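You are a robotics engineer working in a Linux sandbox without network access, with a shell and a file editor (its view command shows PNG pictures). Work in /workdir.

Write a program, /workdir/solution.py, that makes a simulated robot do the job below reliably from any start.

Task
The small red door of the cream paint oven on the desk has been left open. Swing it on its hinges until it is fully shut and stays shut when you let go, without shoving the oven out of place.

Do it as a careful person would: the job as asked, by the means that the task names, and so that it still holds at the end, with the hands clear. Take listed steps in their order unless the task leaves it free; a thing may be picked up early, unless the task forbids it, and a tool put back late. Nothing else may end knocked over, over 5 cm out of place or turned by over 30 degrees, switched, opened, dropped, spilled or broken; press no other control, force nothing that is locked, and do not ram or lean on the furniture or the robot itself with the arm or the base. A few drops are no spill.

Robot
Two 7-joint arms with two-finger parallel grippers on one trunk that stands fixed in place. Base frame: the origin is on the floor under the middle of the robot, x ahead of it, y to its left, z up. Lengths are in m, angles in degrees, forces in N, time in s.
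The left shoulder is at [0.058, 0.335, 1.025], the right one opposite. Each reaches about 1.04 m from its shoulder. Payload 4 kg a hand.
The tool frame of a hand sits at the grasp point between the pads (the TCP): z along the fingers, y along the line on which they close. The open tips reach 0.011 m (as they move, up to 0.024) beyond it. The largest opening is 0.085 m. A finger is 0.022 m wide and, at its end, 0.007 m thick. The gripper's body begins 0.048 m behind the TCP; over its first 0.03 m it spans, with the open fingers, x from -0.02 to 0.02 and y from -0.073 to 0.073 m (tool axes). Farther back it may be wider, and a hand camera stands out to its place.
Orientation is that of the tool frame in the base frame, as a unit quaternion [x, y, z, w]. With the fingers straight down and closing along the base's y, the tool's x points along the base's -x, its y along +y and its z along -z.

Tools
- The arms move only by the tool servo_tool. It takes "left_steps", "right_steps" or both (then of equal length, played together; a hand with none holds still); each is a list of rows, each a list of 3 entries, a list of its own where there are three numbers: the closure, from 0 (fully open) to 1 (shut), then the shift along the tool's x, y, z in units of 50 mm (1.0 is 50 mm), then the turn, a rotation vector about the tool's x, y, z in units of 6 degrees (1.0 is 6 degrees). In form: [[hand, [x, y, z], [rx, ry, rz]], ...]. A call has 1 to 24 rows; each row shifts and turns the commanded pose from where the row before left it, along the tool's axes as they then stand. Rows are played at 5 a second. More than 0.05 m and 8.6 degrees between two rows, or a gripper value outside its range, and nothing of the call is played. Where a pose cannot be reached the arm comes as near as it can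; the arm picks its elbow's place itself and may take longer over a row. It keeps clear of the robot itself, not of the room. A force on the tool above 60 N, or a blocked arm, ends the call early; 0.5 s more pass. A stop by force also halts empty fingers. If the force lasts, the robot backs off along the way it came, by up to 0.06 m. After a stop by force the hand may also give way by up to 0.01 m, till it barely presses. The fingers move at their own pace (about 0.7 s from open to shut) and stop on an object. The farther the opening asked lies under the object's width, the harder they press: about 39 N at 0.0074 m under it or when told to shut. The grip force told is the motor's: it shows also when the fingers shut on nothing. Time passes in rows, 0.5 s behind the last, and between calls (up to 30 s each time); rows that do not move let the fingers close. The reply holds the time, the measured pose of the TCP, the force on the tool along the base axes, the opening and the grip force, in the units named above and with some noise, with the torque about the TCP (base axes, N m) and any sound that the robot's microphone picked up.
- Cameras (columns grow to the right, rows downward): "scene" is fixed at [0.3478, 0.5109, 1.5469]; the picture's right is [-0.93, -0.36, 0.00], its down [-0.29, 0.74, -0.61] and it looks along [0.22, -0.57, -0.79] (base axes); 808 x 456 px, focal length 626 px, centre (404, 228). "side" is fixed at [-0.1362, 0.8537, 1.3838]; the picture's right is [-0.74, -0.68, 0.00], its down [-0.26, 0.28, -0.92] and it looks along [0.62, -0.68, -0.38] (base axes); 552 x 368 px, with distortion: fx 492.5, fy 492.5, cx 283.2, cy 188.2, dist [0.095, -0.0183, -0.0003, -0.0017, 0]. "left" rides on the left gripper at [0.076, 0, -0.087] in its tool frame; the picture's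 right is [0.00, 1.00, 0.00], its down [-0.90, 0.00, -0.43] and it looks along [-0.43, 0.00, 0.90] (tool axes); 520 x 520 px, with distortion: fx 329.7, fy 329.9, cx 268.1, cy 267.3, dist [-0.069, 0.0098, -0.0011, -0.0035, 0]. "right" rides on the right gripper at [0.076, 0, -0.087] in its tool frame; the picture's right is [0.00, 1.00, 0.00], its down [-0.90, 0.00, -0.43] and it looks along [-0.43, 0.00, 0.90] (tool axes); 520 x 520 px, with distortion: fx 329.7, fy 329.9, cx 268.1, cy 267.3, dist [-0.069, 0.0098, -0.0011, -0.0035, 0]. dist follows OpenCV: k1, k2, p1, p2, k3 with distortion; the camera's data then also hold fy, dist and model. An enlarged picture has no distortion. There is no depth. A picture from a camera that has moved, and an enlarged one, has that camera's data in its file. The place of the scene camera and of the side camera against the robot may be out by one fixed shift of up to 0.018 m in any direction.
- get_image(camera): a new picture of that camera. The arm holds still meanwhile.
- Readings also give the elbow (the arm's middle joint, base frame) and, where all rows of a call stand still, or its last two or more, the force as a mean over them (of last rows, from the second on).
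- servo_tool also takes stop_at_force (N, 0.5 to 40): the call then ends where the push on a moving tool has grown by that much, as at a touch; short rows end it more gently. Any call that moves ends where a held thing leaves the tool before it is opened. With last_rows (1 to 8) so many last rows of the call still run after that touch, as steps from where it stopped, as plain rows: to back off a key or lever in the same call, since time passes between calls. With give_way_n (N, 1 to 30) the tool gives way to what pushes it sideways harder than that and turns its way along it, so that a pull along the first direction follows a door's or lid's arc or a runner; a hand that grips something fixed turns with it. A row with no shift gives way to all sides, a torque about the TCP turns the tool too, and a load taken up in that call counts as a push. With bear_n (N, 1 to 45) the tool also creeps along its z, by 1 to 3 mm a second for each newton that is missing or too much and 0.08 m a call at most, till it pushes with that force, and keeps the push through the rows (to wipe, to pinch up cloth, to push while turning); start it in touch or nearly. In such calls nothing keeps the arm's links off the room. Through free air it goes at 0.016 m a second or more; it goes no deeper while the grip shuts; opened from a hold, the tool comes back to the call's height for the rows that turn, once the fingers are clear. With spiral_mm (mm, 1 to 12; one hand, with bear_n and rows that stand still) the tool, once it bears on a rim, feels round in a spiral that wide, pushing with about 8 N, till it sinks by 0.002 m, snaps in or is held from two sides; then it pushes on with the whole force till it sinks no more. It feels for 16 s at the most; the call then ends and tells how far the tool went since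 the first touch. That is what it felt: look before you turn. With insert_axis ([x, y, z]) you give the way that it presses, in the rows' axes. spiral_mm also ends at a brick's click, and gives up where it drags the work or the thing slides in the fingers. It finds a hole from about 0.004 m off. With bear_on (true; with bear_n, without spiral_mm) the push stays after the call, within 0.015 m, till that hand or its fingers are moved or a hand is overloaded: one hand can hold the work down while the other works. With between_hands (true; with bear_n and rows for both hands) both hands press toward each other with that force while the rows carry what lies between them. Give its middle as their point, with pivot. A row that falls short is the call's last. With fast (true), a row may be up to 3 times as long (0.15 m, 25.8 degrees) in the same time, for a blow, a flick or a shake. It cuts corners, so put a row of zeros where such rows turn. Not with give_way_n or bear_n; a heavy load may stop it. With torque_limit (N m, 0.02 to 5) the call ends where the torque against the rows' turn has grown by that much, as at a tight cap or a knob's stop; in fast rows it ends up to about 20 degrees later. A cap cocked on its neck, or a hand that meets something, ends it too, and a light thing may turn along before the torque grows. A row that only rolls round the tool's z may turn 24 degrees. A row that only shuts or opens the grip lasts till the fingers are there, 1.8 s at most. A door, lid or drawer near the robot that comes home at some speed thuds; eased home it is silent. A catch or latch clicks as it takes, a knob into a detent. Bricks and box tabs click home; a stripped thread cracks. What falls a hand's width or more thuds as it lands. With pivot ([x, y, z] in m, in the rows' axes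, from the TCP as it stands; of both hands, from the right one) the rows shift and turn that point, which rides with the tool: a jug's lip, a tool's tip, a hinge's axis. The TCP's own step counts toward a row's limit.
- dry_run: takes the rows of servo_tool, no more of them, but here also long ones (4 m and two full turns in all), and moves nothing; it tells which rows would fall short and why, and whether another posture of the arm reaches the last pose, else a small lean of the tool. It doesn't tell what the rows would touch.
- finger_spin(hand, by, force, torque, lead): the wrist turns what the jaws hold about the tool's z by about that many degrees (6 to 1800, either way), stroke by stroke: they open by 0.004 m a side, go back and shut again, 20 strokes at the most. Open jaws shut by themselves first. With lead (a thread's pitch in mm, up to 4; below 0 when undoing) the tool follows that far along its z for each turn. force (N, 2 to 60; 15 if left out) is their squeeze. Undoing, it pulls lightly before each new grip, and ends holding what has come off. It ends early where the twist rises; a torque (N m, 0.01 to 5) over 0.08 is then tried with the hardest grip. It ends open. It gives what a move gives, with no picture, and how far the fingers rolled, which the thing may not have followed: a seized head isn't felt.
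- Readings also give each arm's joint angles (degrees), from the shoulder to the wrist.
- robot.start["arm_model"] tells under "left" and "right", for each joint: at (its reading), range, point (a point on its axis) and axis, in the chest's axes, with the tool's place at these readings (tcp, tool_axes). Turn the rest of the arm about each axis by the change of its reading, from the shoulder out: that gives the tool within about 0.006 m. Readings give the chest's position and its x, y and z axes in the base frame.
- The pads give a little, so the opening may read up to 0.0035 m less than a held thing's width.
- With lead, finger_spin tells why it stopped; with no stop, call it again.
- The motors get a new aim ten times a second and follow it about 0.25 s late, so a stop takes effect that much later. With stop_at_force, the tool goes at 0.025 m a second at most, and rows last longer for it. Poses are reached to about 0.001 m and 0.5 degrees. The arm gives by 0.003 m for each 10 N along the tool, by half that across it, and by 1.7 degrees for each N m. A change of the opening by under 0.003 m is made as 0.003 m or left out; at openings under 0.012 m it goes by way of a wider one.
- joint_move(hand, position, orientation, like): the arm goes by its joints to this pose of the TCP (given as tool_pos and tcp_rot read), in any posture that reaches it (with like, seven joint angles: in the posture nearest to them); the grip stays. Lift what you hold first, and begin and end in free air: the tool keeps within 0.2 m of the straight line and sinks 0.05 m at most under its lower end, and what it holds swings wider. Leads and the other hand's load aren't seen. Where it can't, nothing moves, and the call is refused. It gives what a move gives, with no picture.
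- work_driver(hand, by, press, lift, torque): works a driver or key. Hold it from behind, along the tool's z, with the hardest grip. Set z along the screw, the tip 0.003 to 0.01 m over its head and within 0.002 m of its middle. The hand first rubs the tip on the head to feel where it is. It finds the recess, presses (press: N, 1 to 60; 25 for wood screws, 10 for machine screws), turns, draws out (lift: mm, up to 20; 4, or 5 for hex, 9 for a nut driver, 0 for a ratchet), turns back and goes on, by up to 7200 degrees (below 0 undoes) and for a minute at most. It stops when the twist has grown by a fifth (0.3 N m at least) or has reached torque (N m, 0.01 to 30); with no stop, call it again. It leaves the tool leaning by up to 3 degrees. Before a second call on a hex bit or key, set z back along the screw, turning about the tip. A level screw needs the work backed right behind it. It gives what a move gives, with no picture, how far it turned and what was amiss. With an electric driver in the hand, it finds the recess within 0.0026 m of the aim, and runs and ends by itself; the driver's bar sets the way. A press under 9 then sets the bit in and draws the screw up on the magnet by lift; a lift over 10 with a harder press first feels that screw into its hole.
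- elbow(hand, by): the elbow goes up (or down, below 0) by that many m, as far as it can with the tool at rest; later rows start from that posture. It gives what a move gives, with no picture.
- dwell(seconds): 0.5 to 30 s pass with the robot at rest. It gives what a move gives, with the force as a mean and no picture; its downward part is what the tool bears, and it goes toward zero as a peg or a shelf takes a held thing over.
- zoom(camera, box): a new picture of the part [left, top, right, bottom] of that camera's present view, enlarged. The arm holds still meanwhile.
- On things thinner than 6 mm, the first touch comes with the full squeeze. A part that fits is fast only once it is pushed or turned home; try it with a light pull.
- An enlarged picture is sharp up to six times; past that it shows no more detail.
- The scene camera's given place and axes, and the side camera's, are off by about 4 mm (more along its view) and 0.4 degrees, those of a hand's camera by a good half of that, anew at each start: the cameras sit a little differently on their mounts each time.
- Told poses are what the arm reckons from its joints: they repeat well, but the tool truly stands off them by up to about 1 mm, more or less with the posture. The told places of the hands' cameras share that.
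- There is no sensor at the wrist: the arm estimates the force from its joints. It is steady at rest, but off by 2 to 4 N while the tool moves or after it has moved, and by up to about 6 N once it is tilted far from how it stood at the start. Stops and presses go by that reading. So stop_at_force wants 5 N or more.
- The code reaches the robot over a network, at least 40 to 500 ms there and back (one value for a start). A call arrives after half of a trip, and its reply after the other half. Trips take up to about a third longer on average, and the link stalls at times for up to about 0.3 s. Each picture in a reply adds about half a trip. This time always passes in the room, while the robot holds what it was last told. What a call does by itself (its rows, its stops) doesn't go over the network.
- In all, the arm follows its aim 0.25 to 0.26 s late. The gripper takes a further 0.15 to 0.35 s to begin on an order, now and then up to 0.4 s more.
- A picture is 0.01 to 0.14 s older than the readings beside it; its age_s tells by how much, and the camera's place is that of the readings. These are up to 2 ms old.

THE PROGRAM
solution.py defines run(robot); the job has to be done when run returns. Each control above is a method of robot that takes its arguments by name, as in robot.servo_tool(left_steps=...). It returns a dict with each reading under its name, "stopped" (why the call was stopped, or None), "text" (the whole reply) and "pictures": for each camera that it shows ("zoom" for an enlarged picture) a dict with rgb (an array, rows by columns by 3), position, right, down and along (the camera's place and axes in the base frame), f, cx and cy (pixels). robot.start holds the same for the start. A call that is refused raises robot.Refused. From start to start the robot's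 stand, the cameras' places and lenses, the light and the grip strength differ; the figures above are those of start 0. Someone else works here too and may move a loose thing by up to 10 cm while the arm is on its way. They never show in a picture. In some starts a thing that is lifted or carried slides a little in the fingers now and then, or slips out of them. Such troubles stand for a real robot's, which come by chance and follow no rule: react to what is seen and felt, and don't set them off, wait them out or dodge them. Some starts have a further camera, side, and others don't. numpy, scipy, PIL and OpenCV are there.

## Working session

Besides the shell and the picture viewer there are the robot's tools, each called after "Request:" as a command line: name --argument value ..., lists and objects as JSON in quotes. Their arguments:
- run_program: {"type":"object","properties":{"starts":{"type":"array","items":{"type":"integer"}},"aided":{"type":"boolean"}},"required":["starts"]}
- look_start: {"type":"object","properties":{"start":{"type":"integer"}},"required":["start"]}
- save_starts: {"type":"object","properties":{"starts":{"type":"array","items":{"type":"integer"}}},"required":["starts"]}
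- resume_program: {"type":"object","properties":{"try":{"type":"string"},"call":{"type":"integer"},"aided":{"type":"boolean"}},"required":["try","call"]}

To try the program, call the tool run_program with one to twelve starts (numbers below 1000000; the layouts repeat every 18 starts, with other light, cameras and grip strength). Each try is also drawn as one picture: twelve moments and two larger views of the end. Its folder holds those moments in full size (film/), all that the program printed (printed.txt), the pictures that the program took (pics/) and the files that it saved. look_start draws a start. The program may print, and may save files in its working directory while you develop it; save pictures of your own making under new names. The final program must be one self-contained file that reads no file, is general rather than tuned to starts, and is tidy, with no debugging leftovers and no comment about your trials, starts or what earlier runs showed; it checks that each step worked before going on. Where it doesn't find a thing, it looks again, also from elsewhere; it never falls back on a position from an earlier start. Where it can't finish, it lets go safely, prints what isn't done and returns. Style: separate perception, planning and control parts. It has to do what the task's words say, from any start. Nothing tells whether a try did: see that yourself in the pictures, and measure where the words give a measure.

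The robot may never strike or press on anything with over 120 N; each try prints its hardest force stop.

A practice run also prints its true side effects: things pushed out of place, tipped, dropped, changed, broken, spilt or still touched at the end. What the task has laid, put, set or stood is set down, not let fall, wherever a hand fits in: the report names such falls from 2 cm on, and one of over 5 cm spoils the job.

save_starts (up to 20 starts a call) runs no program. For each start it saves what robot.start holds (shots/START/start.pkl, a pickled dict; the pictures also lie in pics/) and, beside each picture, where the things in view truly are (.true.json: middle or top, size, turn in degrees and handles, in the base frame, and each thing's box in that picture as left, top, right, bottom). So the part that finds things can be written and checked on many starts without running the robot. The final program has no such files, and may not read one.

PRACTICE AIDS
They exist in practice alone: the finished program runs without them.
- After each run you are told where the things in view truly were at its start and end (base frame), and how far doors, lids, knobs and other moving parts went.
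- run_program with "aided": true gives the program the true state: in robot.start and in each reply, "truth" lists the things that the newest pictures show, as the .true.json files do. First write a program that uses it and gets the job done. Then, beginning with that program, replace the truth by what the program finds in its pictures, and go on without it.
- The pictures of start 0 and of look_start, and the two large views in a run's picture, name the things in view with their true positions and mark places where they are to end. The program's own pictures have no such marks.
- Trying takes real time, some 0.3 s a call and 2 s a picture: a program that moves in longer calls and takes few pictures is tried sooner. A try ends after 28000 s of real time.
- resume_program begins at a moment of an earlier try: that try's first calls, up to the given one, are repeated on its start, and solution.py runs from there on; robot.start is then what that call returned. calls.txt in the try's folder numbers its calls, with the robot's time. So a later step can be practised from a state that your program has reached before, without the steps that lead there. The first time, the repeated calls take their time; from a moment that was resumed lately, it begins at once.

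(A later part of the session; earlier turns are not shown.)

View /workdir/dev/m0.png

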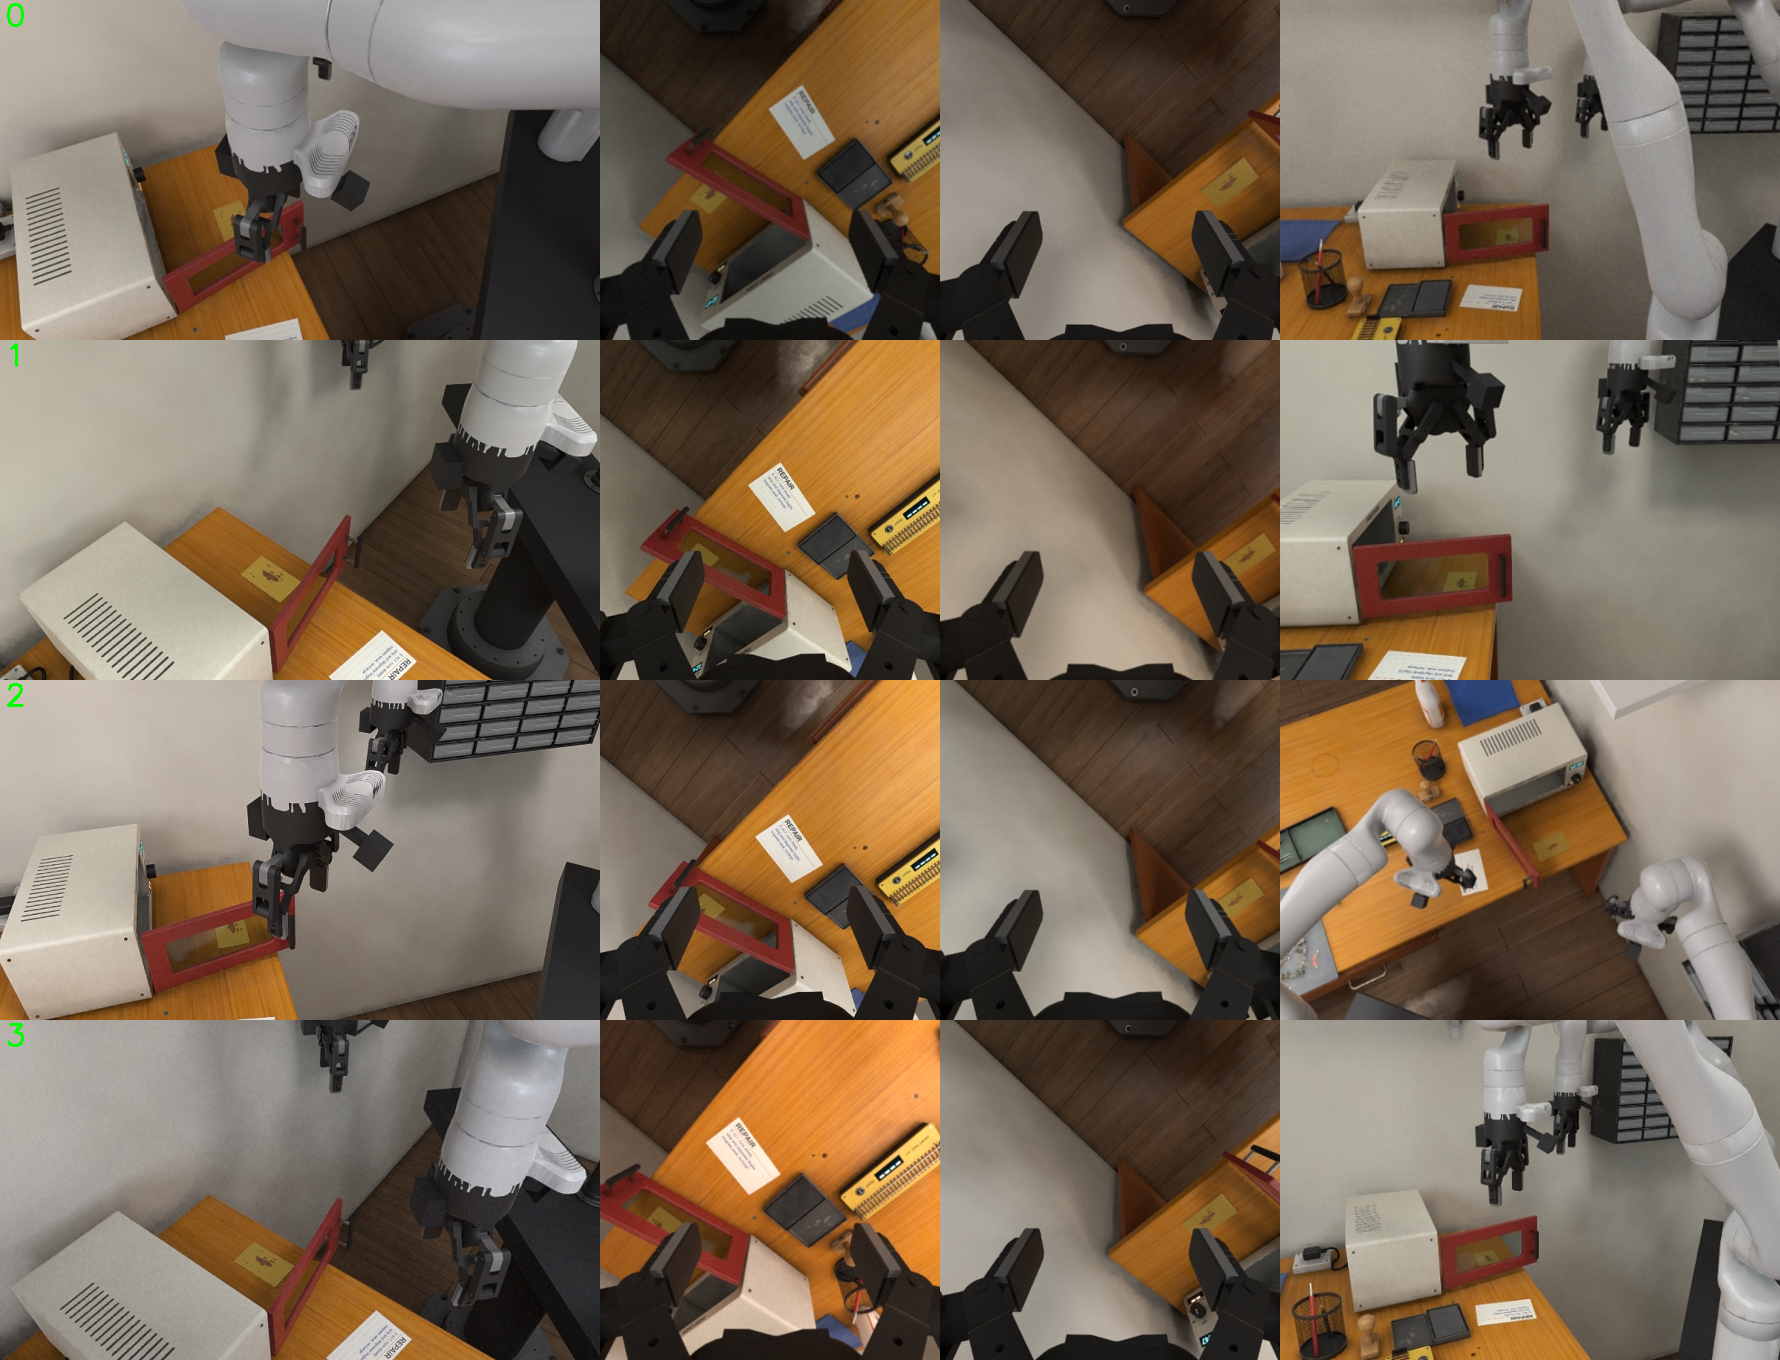

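View /workdir/dev/m1.png

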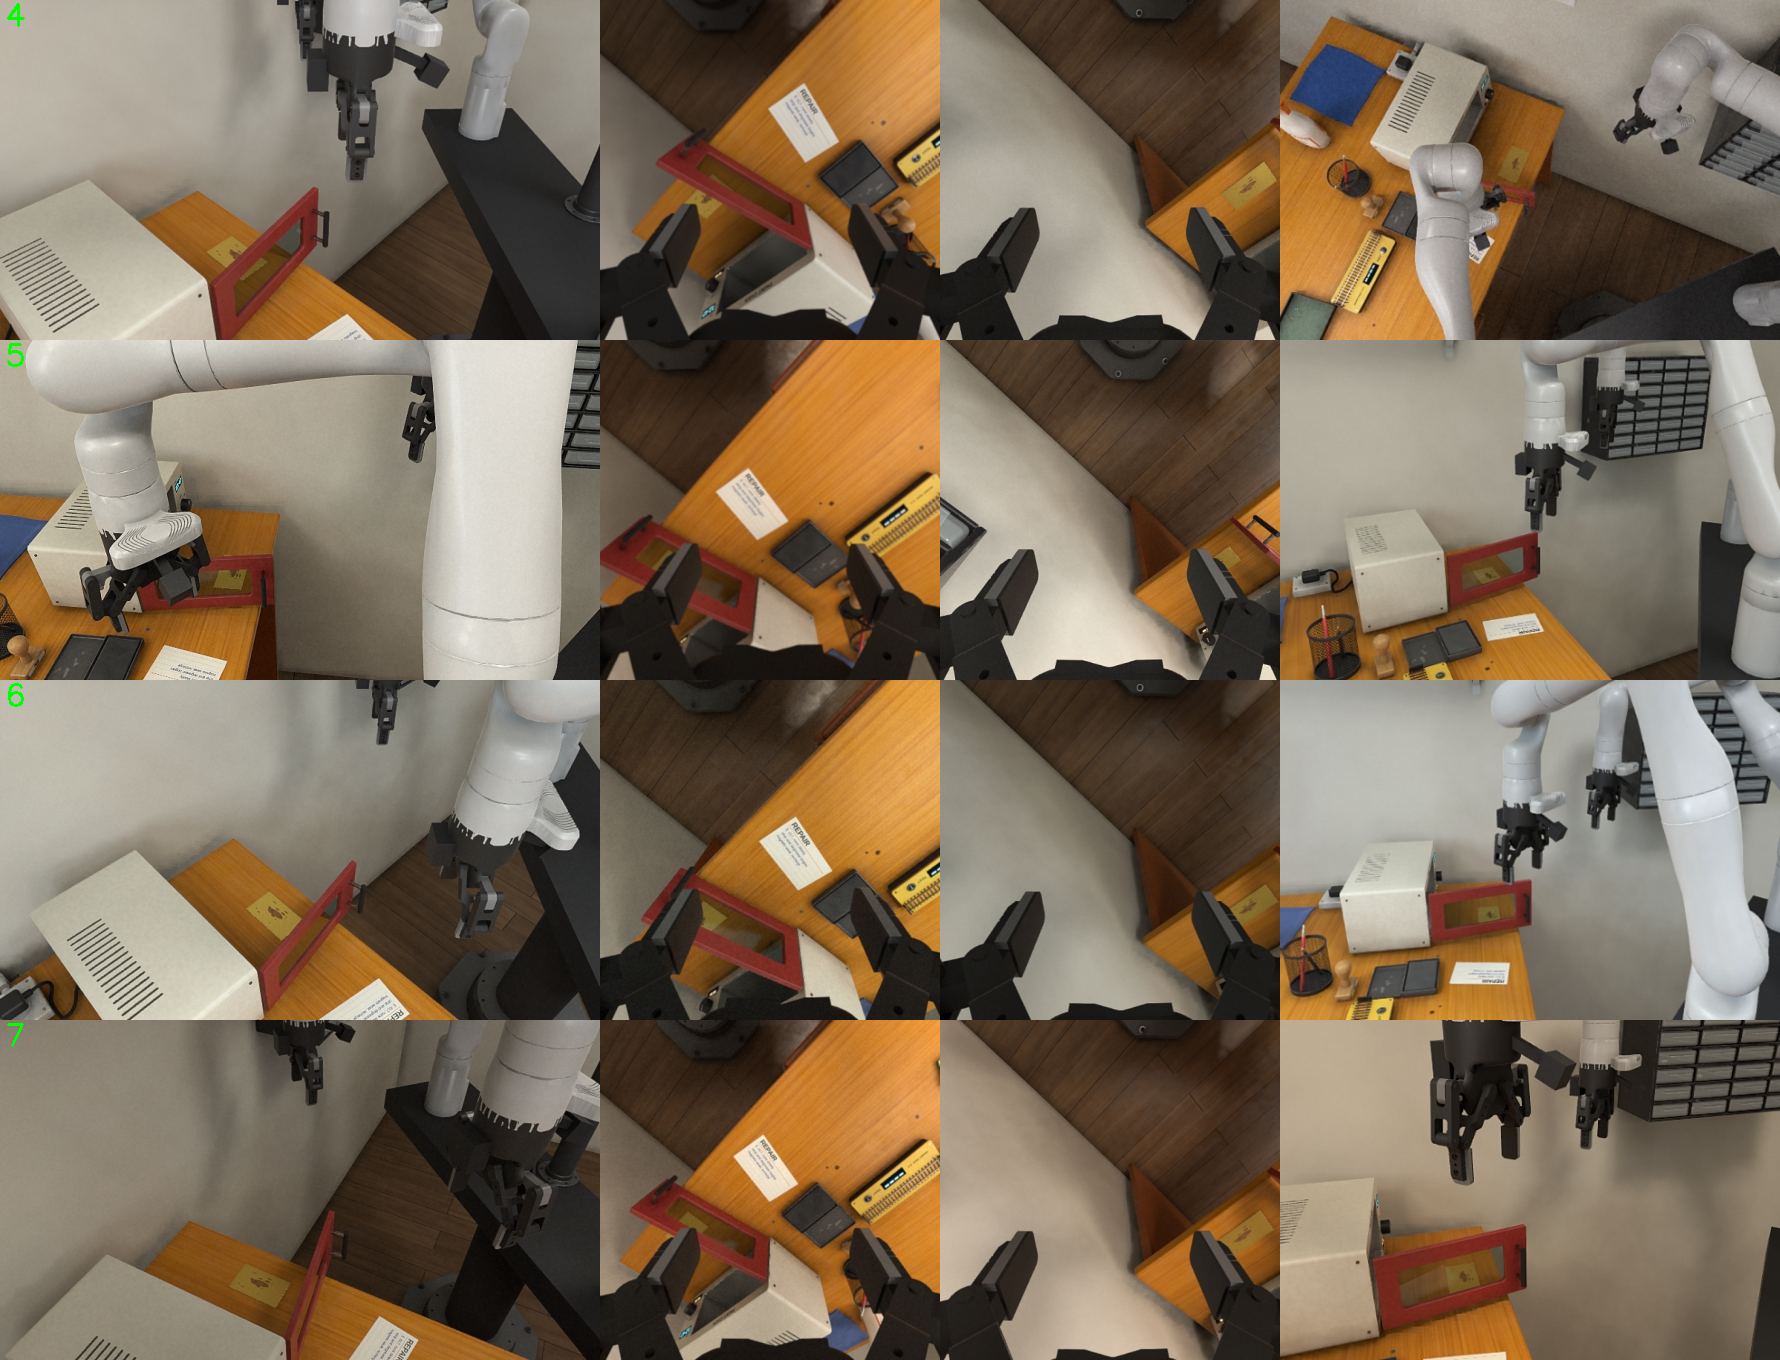

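View /workdir/dev/m2.png

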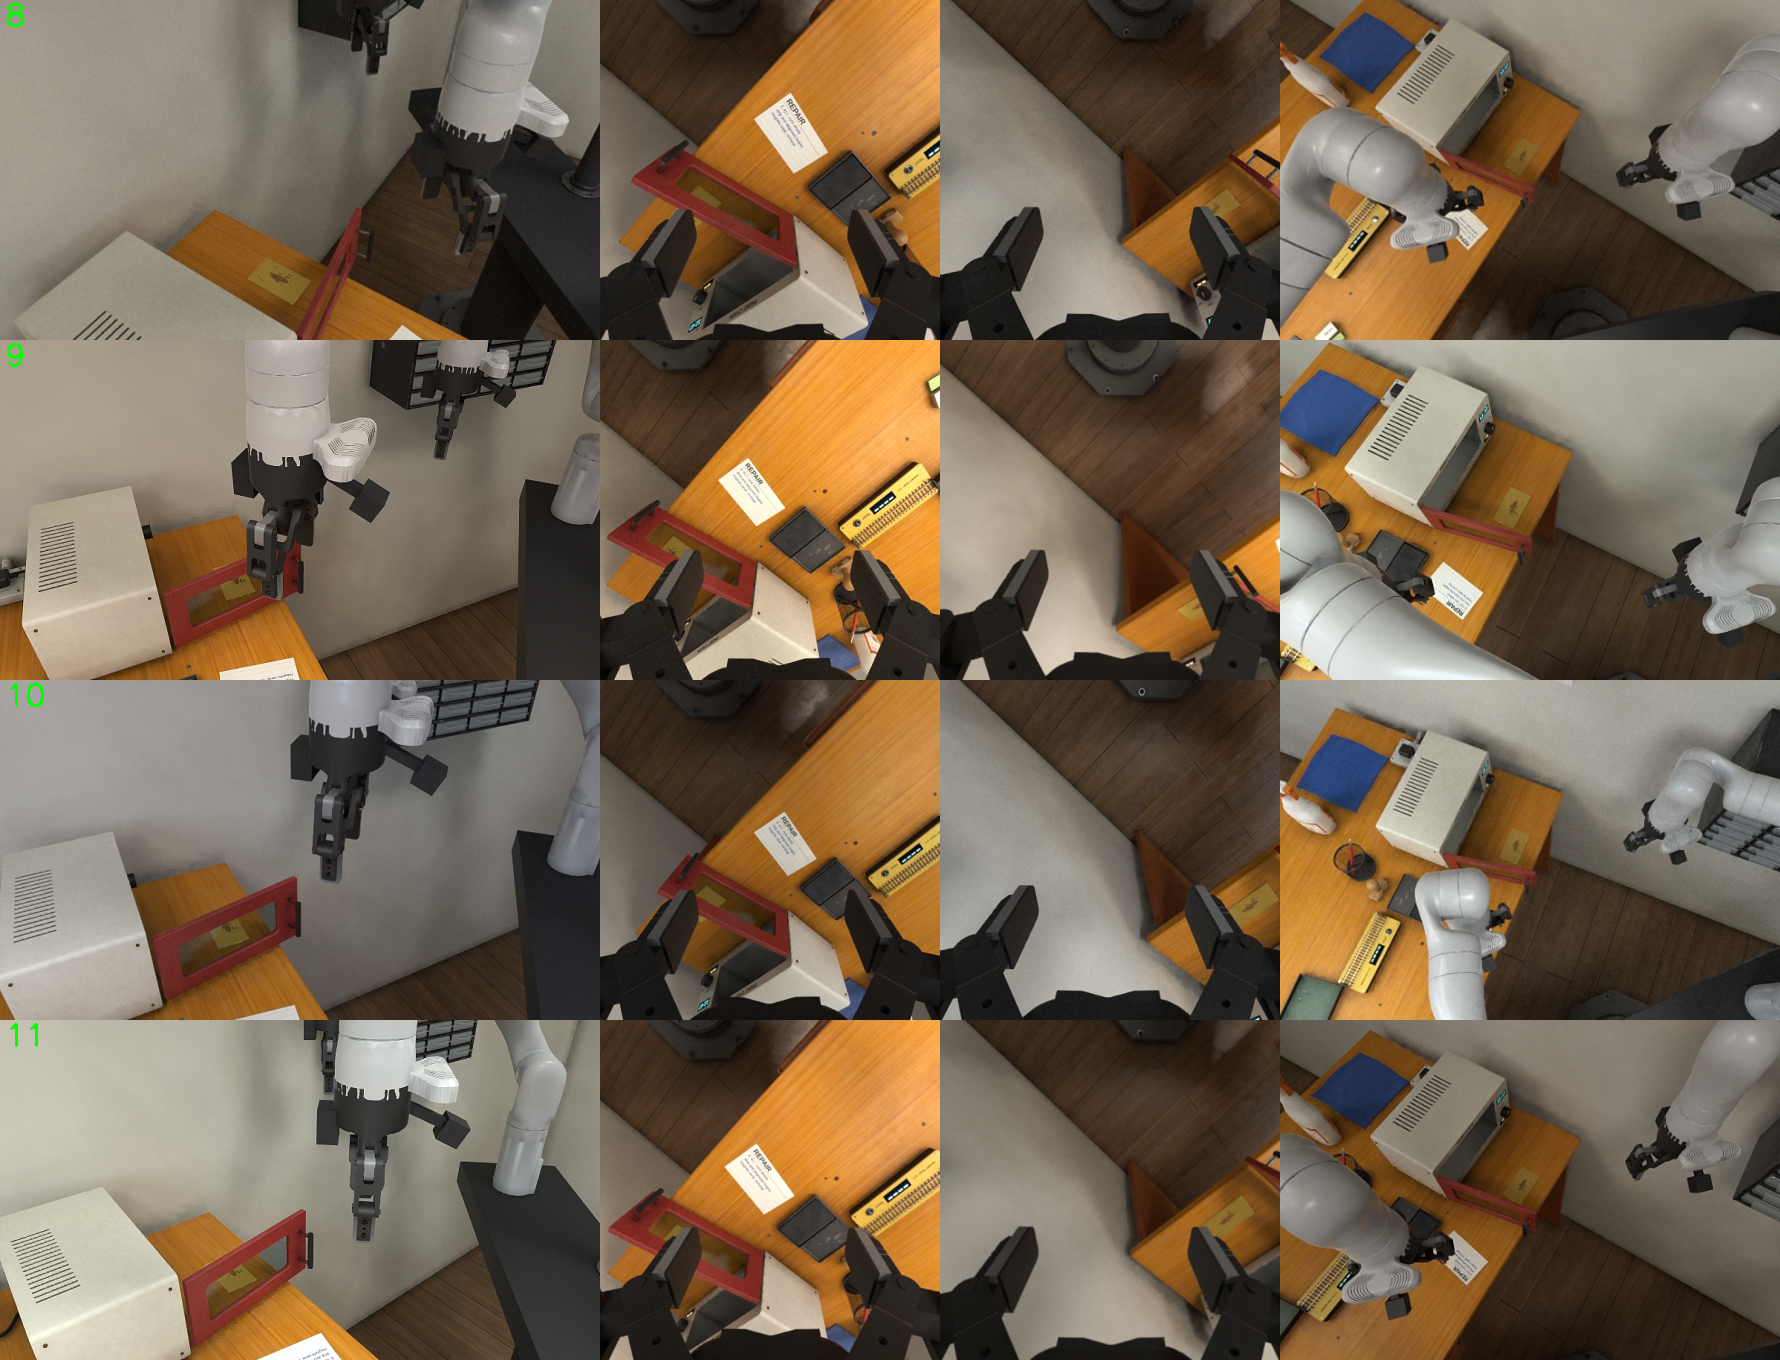

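View /workdir/dev/m3.png

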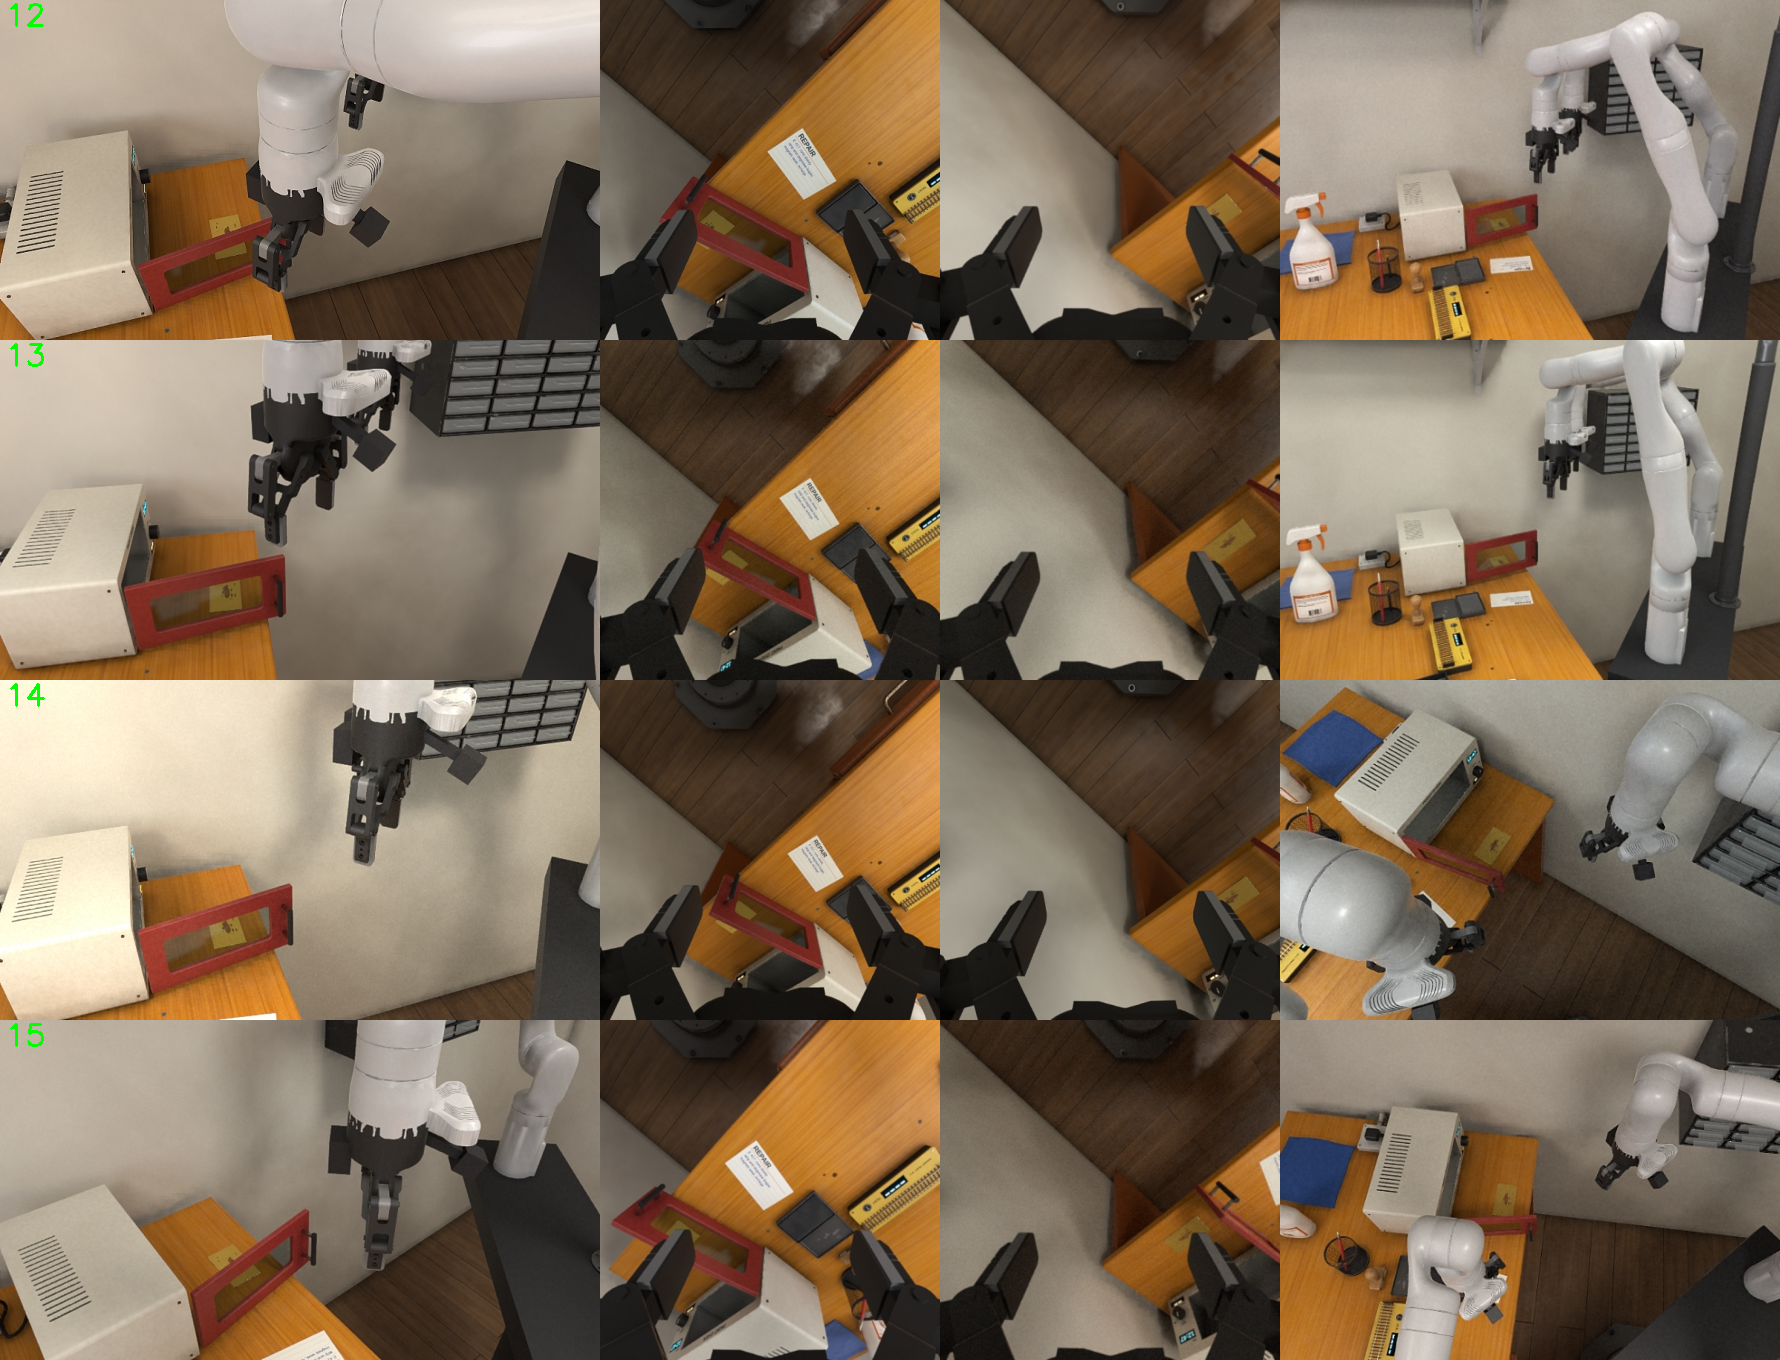

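View /workdir/dev/m4.png

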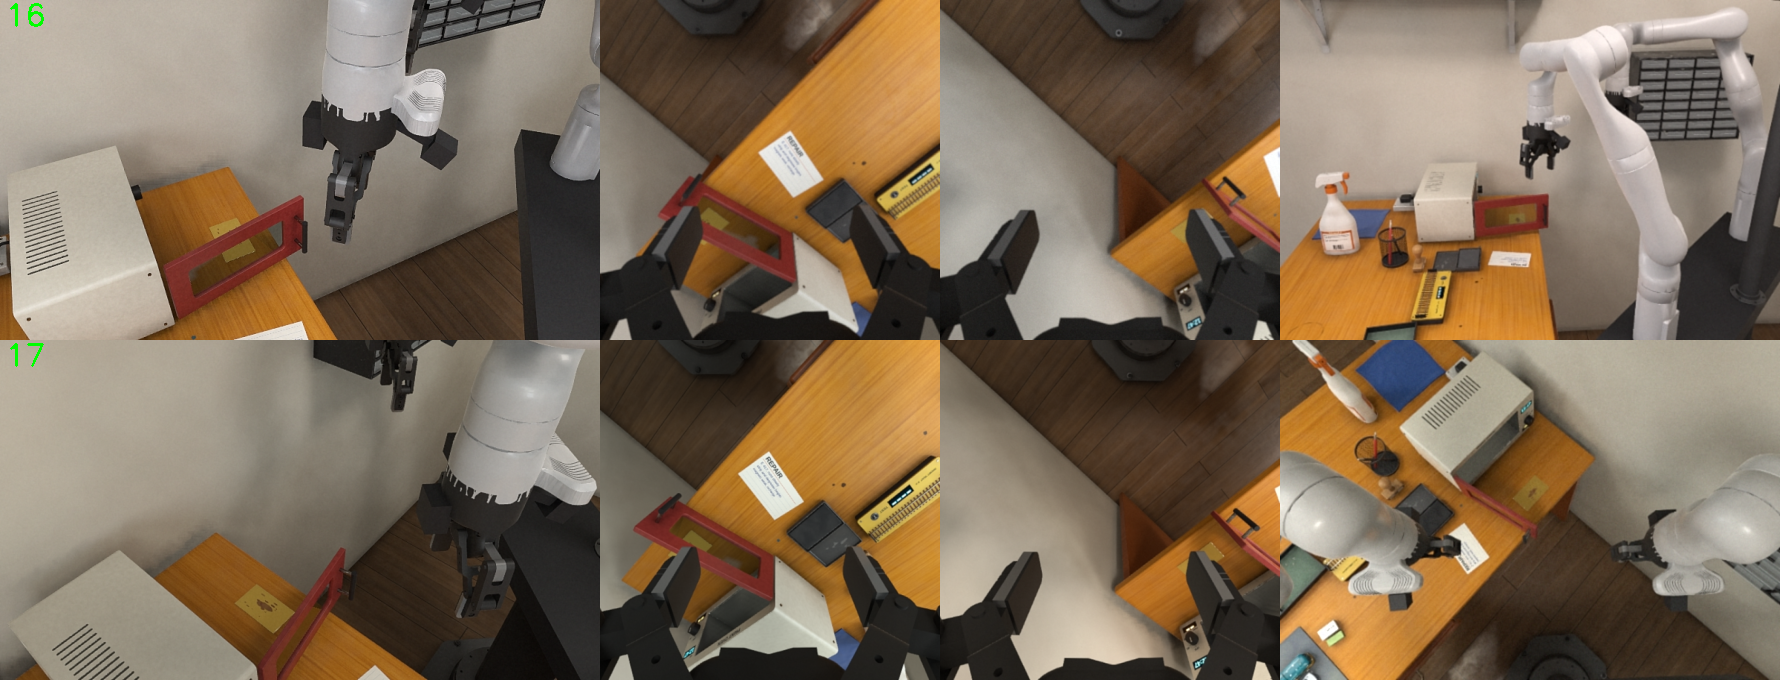

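```bash
cd /workdir; python3 - <<'E'
import json,glob,pickle,cv2,numpy as np
for f in glob.glob('shots/8/pics/*.true.json'):
    for t in json.load(open(f))['things']:
        if 'cabinet' not in t['name']: print(f[-16:],t)
    break
ims=[]
for i,c,b in ((1,'side',None),(14,'scene',None),(11,'scene',None),(8,'left',None)):
    s=pickle.load(open(f'shots/{i}/start.pkl','rb'))
    im=s['pictures'][c]['rgb']; print(im.shape)
    t=[t for t in json.load(open(f'shots/{i}/pics/000_{c}.true.json'))['things'] if t['name']=='oven door'][0]
    l,tp,r,b=t['box']; cx,cy=(l+r)//2-30,(tp+b)//2; w=int((r-l)*0.85)
    crop=cv2.getRectSubPix(im,(2*w,int(1.5*w)),(float(cx),float(cy)))
    ims.append(cv2.resize(crop,(880,660),interpolation=cv2.INTER_CUBIC))
cv2.imwrite('dev/c.png',np.vstack([np.hstack(ims[:2]),np.hstack(ims[2:])])[...,::-1])
for i in range(18):
    s=pickle.load(open(f'shots/{i}/start.pkl','rb'))
    print(i,[(c,p['rgb'].shape[:2],p['f'],np.round(p['position'],2).tolist() if c in('scene','side') else '',p.get('model')) for c,p in s['pictures'].items() if c!='right'])
E
```

```text
0_side.true.json {'name': 'oven door', 'centre': [0.579, 0.206, 0.824], 'handles': [[0.493, 0.138, 0.824]], 'moves': 'turns', 'axis': [0.0, 0.0, -1.0], 'pivot': [0.655, 0.313, 0.82], 'now': 80.0, 'shut_open': [0.0, 110.0], 'box': [175, 161, 282, 227]}
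0_side.true.json {'name': 'repair card', 'centre': [0.495, 0.311, 0.74], 'size': [0.127, 0.076, 0.0], 'yaw': 35.0, 'tilt': 0, 'foot_top_z': [0.74, 0.74], 'box': [182, 222, 230, 270]}
0_side.true.json {'name': 'ink pad', 'centre': [0.608, 0.431, 0.748], 'size': [0.11, 0.144, 0.016], 'yaw': -45.0, 'tilt': 0, 'foot_top_z': [0.74, 0.756]}
0_side.true.json {'name': 'test key of the track tester', 'centre': [0.55, 0.529, 0.762], 'handles': [[0.55, 0.529, 0.763]], 'moves': 'slides', 'axis': [0.0, 0.0, -1.0], 'now': -0.0, 'shut_open': [0.0, 0.002], 'box': [101, 234, 110, 241]}
0_side.true.json {'name': 'brass sheet', 'centre': [0.651, 0.113, 0.741], 'size': [0.1, 0.06, 0.002], 'yaw': -45.0, 'tilt': 0, 'foot_top_z': [0.74, 0.741], 'box': [247, 148, 286, 190]}
0_side.true.json {'name': 'rubber stamp', 'centre': [0.679, 0.523, 0.779], 'size': [0.062, 0.032, 0.078], 'yaw': -45.0, 'tilt': 0, 'foot_top_z': [0.74, 0.818], 'handles': [[0.679, 0.523, 0.801]]}
0_side.true.json {'name': 'track tester', 'centre': [0.52, 0.59, 0.756], 'size': [0.2, 0.08, 0.033], 'yaw': -45.0, 'tilt': 0, 'foot_top_z': [0.74, 0.773], 'box': [49, 212, 123, 302]}
0_side.true.json {'name': 'paint oven', 'centre': [0.836, 0.27, 0.822], 'size': [0.32, 0.185, 0.165], 'yaw': -45.0, 'tilt': 0, 'foot_top_z': [0.74, 0.905], 'box': [103, 17, 257, 180]}
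(368, 552, 3)
(456, 808, 3)
(456, 808, 3)
(520, 520, 3)
0 [('scene', (456, 808), 626.4, [0.35, 0.51, 1.55], None), ('left', (520, 520), 329.7, '', 'radial'), ('side', (368, 552), 492.5, [-0.14, 0.85, 1.38], 'radial')]
1 [('scene', (456, 808), 626.4, [0.71, 0.72, 1.47], None), ('left', (520, 520), 329.7, '', 'radial'), ('side', (368, 552), 492.5, [0.06, 0.67, 1.21], 'radial')]
2 [('scene', (456, 808), 626.4, [0.26, 0.64, 1.39], None), ('left', (520, 520), 329.7, '', 'radial'), ('side', (368, 552), 492.5, [0.26, -0.01, 2.01], 'radial')]
3 [('scene', (456, 808), 626.4, [0.71, 0.62, 1.46], None), ('left', (520, 520), 329.7, '', 'radial'), ('side', (368, 552), 492.5, [0.12, 1.04, 1.32], 'radial')]
4 [('scene', (456, 808), 626.4, [0.55, 0.73, 1.35], None), ('left', (520, 520), 329.7, '', 'radial'), ('side', (368, 552), 492.5, [0.24, 0.21, 2.0], 'radial')]
5 [('scene', (456, 808), 626.4, [0.07, 0.53, 1.48], None), ('left', (520, 520), 329.7, '', 'radial'), ('side', (368, 552), 492.5, [0.22, 1.2, 1.33], 'radial')]
6 [('scene', (456, 808), 626.4, [0.66, 0.63, 1.49], None), ('left', (520, 520), 329.7, '', 'radial'), ('side', (368, 552), 492.5, [-0.04, 0.91, 1.38], 'radial')]
7 [('scene', (456, 808), 626.4, [0.76, 0.58, 1.48], None), ('left', (520, 520), 329.7, '', 'radial'), ('side', (368, 552), 492.5, [0.18, 0.68, 1.25], 'radial')]
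8 [('scene', (456, 808), 626.4, [0.72, 0.63, 1.44], None), ('left', (520, 520), 329.7, '', 'radial'), ('side', (368, 552), 362.9, [0.32, 0.13, 1.67], 'radial')]
9 [('scene', (456, 808), 626.4, [0.33, 0.78, 1.42], None), ('left', (520, 520), 329.7, '', 'radial'), ('side', (368, 552), 439.9, [0.33, 0.24, 1.72], 'radial')]
10 [('scene', (456, 808), 626.4, [0.37, 0.72, 1.36], None), ('left', (520, 520), 329.7, '', 'radial'), ('side', (368, 552), 492.5, [0.27, 0.23, 2.02], 'radial')]
11 [('scene', (456, 808), 626.4, [0.47, 0.75, 1.32], None), ('left', (520, 520), 329.7, '', 'radial'), ('side', (368, 552), 392.5, [0.27, 0.14, 1.66], 'radial')]
12 [('scene', (456, 808), 626.4, [0.32, 0.54, 1.49], None), ('left', (520, 520), 329.7, '', 'radial'), ('side', (368, 552), 492.5, [-0.03, 1.34, 1.51], 'radial')]
13 [('scene', (456, 808), 626.4, [0.16, 0.56, 1.35], None), ('left', (520, 520), 329.7, '', 'radial'), ('side', (368, 552), 492.5, [-0.07, 1.33, 1.46], 'radial')]
14 [('scene', (456, 808), 626.4, [0.27, 0.66, 1.36], None), ('left', (520, 520), 329.7, '', 'radial'), ('side', (368, 552), 384.5, [0.3, 0.1, 1.65], 'radial')]
15 [('scene', (456, 808), 626.4, [0.49, 0.69, 1.41], None), ('left', (520, 520), 329.7, '', 'radial'), ('side', (368, 552), 492.5, [0.22, 0.32, 1.99], 'radial')]
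16 [('scene', (456, 808), 626.4, [0.4, 0.66, 1.44], None), ('left', (520, 520), 329.7, '', 'radial'), ('side', (368, 552), 492.5, [-0.3, 1.18, 1.55], 'radial')]
17 [('scene', (456, 808), 626.4, [0.66, 0.59, 1.49], None), ('left', (520, 520), 329.7, '', 'radial'), ('side', (368, 552), 357.6, [0.36, 0.08, 1.69], 'radial')]
```

View /workdir/dev/c.png

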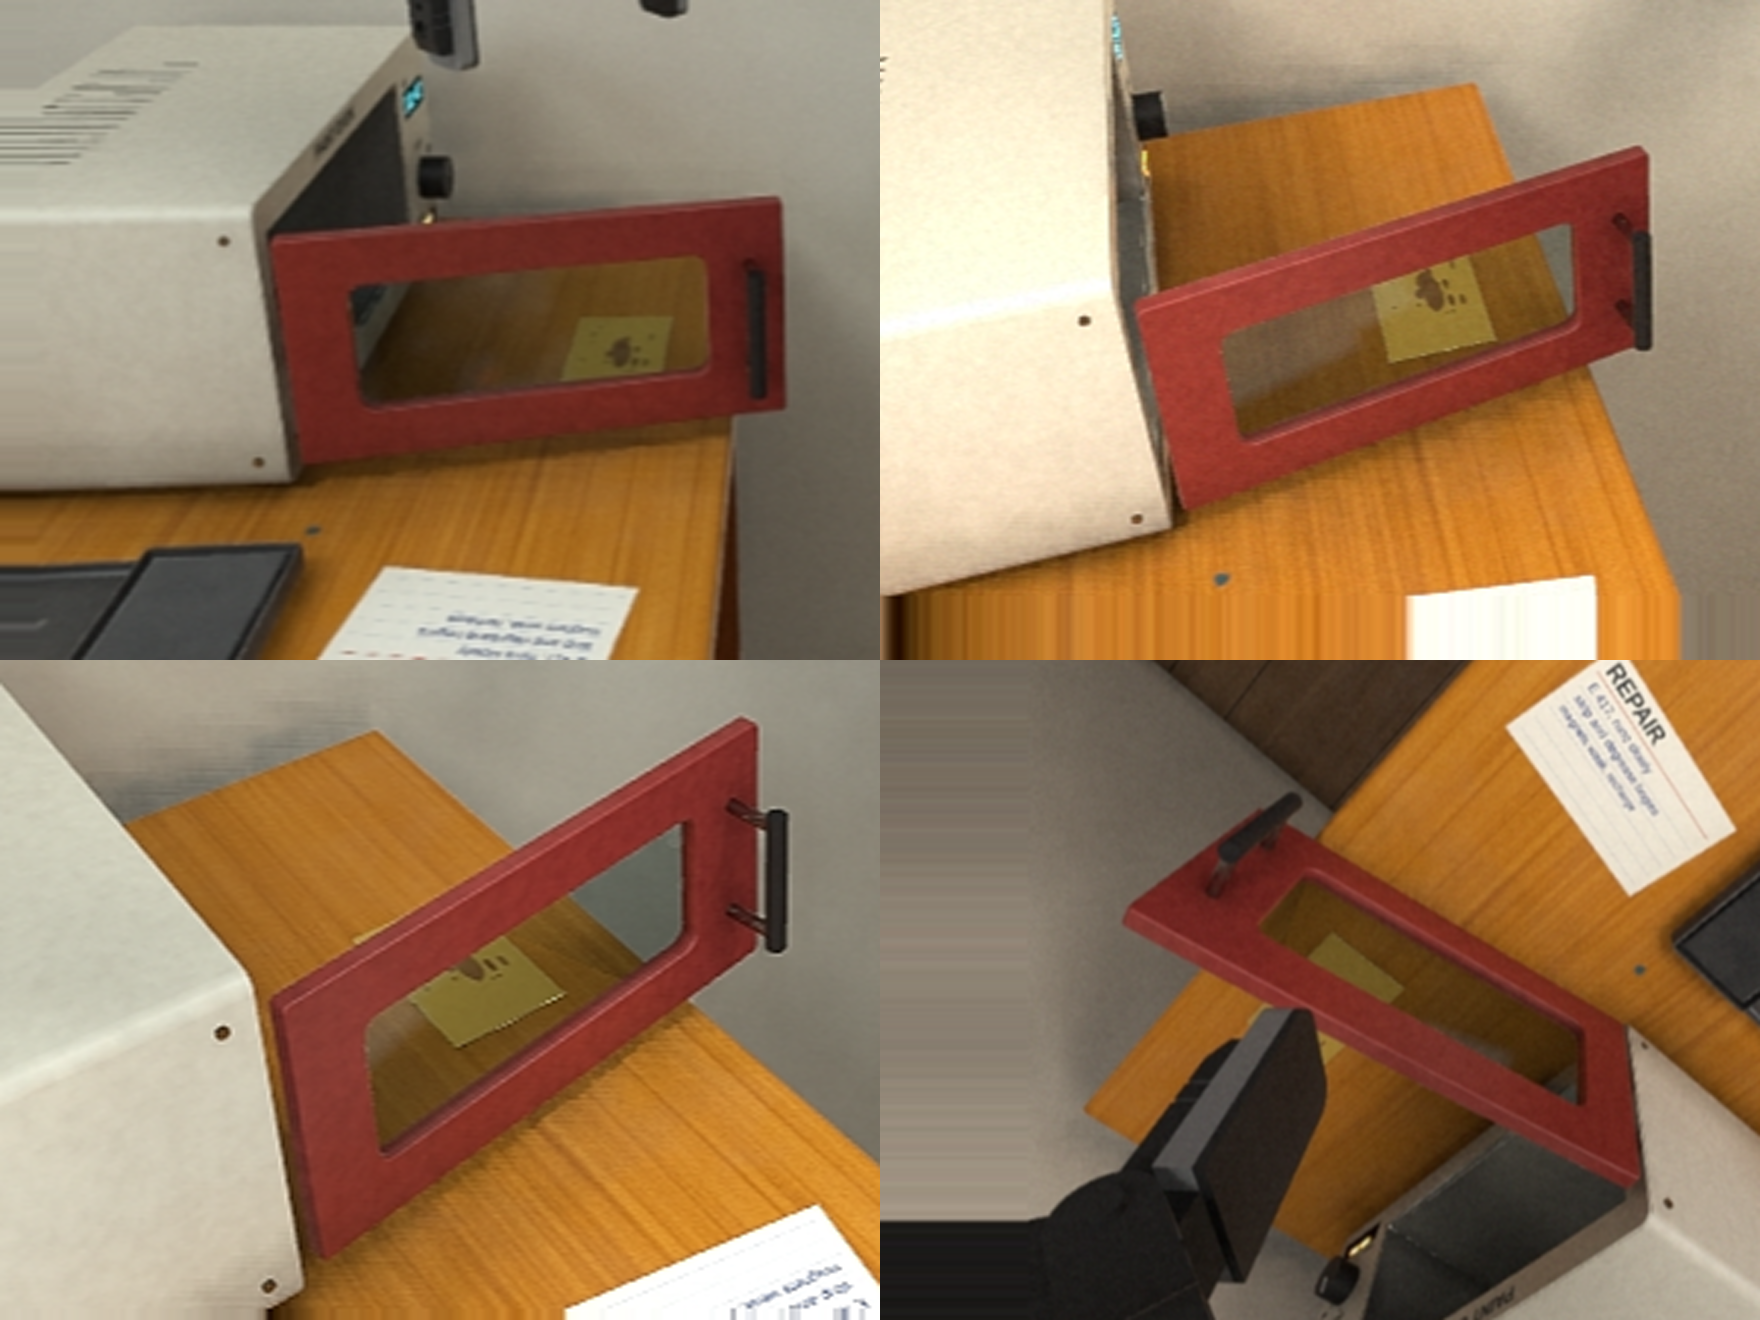

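```bash
cd /workdir; cat > solution.py <<'E'
import numpy as np, pickle
from scipy.spatial.transform import Rotation as Rot, Slerp

def tool_rot(yaw, pitch):
    y,p=np.radians([yaw,pitch])
    z=np.array([np.cos(y)*np.cos(p),np.sin(y)*np.cos(p),-np.sin(p)])
    ya=np.array([-np.sin(y),np.cos(y),0])
    return Rot.from_matrix(np.c_[np.cross(ya,z),ya,z])
def rows_for(p,r,targets,grip,step=0.03,turn=6):
    rows=[]
    for q,s in targets:
        n=max(1,int(np.ceil(max(np.linalg.norm(q-p)/step,np.degrees((r.inv()*s).magnitude())/turn))))
        d=(q-p)/n; w=(r.inv()*s).as_rotvec()/n
        for i in range(n):
            rows.append([grip,(r.inv().apply(d)/0.05).tolist(),(np.degrees(w)/6).tolist()])
            p=p+d; r=r*Rot.from_rotvec(w)
    return rows
def run(robot):
    st=robot.start
    door=[t for t in st['truth'] if t['name']=='oven door'][0]
    print(door)
    H=np.array(door['pivot']); log=[]
    last=[st]
    def go(targets,grip,step=0.03,turn=6,**k):
        s=last[0]
        rows=rows_for(np.array(s['left_tool_pos']),Rot.from_quat(s['left_tcp_rot']),targets,grip,step,turn)
        for i in range(0,len(rows),24):
            s=robot.servo_tool(left_steps=rows[i:i+24],**k); last[0]=s
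            d=[t for t in s.get('truth',[]) if t['name']=='oven door']
            print('>>',s['time_s'],s['stopped'],s['left_tool_pos'],np.round(targets[-1][0],4),s['left_wrist_force'],s['left_joint angles'],list(s['pictures']),d and (d[0]['now'],d[0]['pivot']))
            if s['stopped'] or 'sound' in s['text'] or 'click' in s['text']: print(s['text'])
            if s['stopped']: break
        return s
    def shot(c='left'):
        s=robot.get_image(camera=c); log.append(s); 
        d=[t for t in s.get('truth',[]) if t['name']=='oven door']
        print('shot',s['time_s'],d and (d[0]['now'],d[0]['pivot']))
        return s
    def view(cam,at):
        d=at-cam; yaw=np.degrees(np.arctan2(d[1],d[0])); p=np.degrees(np.arctan2(-d[2],np.hypot(*d[:2])))
        r=tool_rot(yaw,p+25.5-12)
        return cam-r.apply([0.076,0,-0.087]),r
    at=H+[0.0,-0.08,0]
    s=go([view(H+[-0.30,0.08,0.28],at)],0); print(s['text']); print(s.keys()); s=shot(); print(s['text'])
    go([view(H+[-0.28,-0.12,0.30],at)],0); shot()
    go([view(H+[-0.08,-0.08,0.36],at+[0.02,0,0])],0); shot()
    go([view(H+[-0.30,0.0,0.28],at)],1); shot()
    def push(a,off):
        ar=np.radians(a); u=np.array([np.cos(ar),np.sin(ar),0]); n=np.array([u[1],-u[0],0])
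        yaw=-20+(a+125)/80*35
        r=tool_rot(yaw,45)
        tip=H+0.195*u+off*n; tip[2]=0.868
        return tip-r.apply([-0.009,0,0.024]),r
    print(robot.dry_run(left_steps=rows_for(np.array(last[0]['left_tool_pos']),Rot.from_quat(last[0]['left_tcp_rot']),[push(a,0.01) for a in (-135,-110,-90,-70,-45)],1,1,90)))
    go([push(-125,0.06)],1); shot()
    go([push(-125,0.02)],1); shot()
    for a in range(-120,-54,10):
        go([push(b,0.012) for b in (a-5,a-2.5,a)],1,stop_at_force=8); shot('scene')
    for a in np.arange(-57,-42,1.0):
        s=go([push(a,0.012)],1,stop_at_force=10); s2=shot('scene')
        if s['stopped'] or np.linalg.norm(s['left_wrist_force'])>12: break
    shot()
    go([push(a,0.06)],1); shot()
    go([view(H+[-0.20,-0.12,0.30],H+[0.09,-0.09,0])],0); shot()
    go([view(H+[-0.02,-0.12,0.33],H+[0.09,-0.09,0])],0); shot()
    pickle.dump(log,open('log.pkl','wb'))
E
```

```text
(no output)
```

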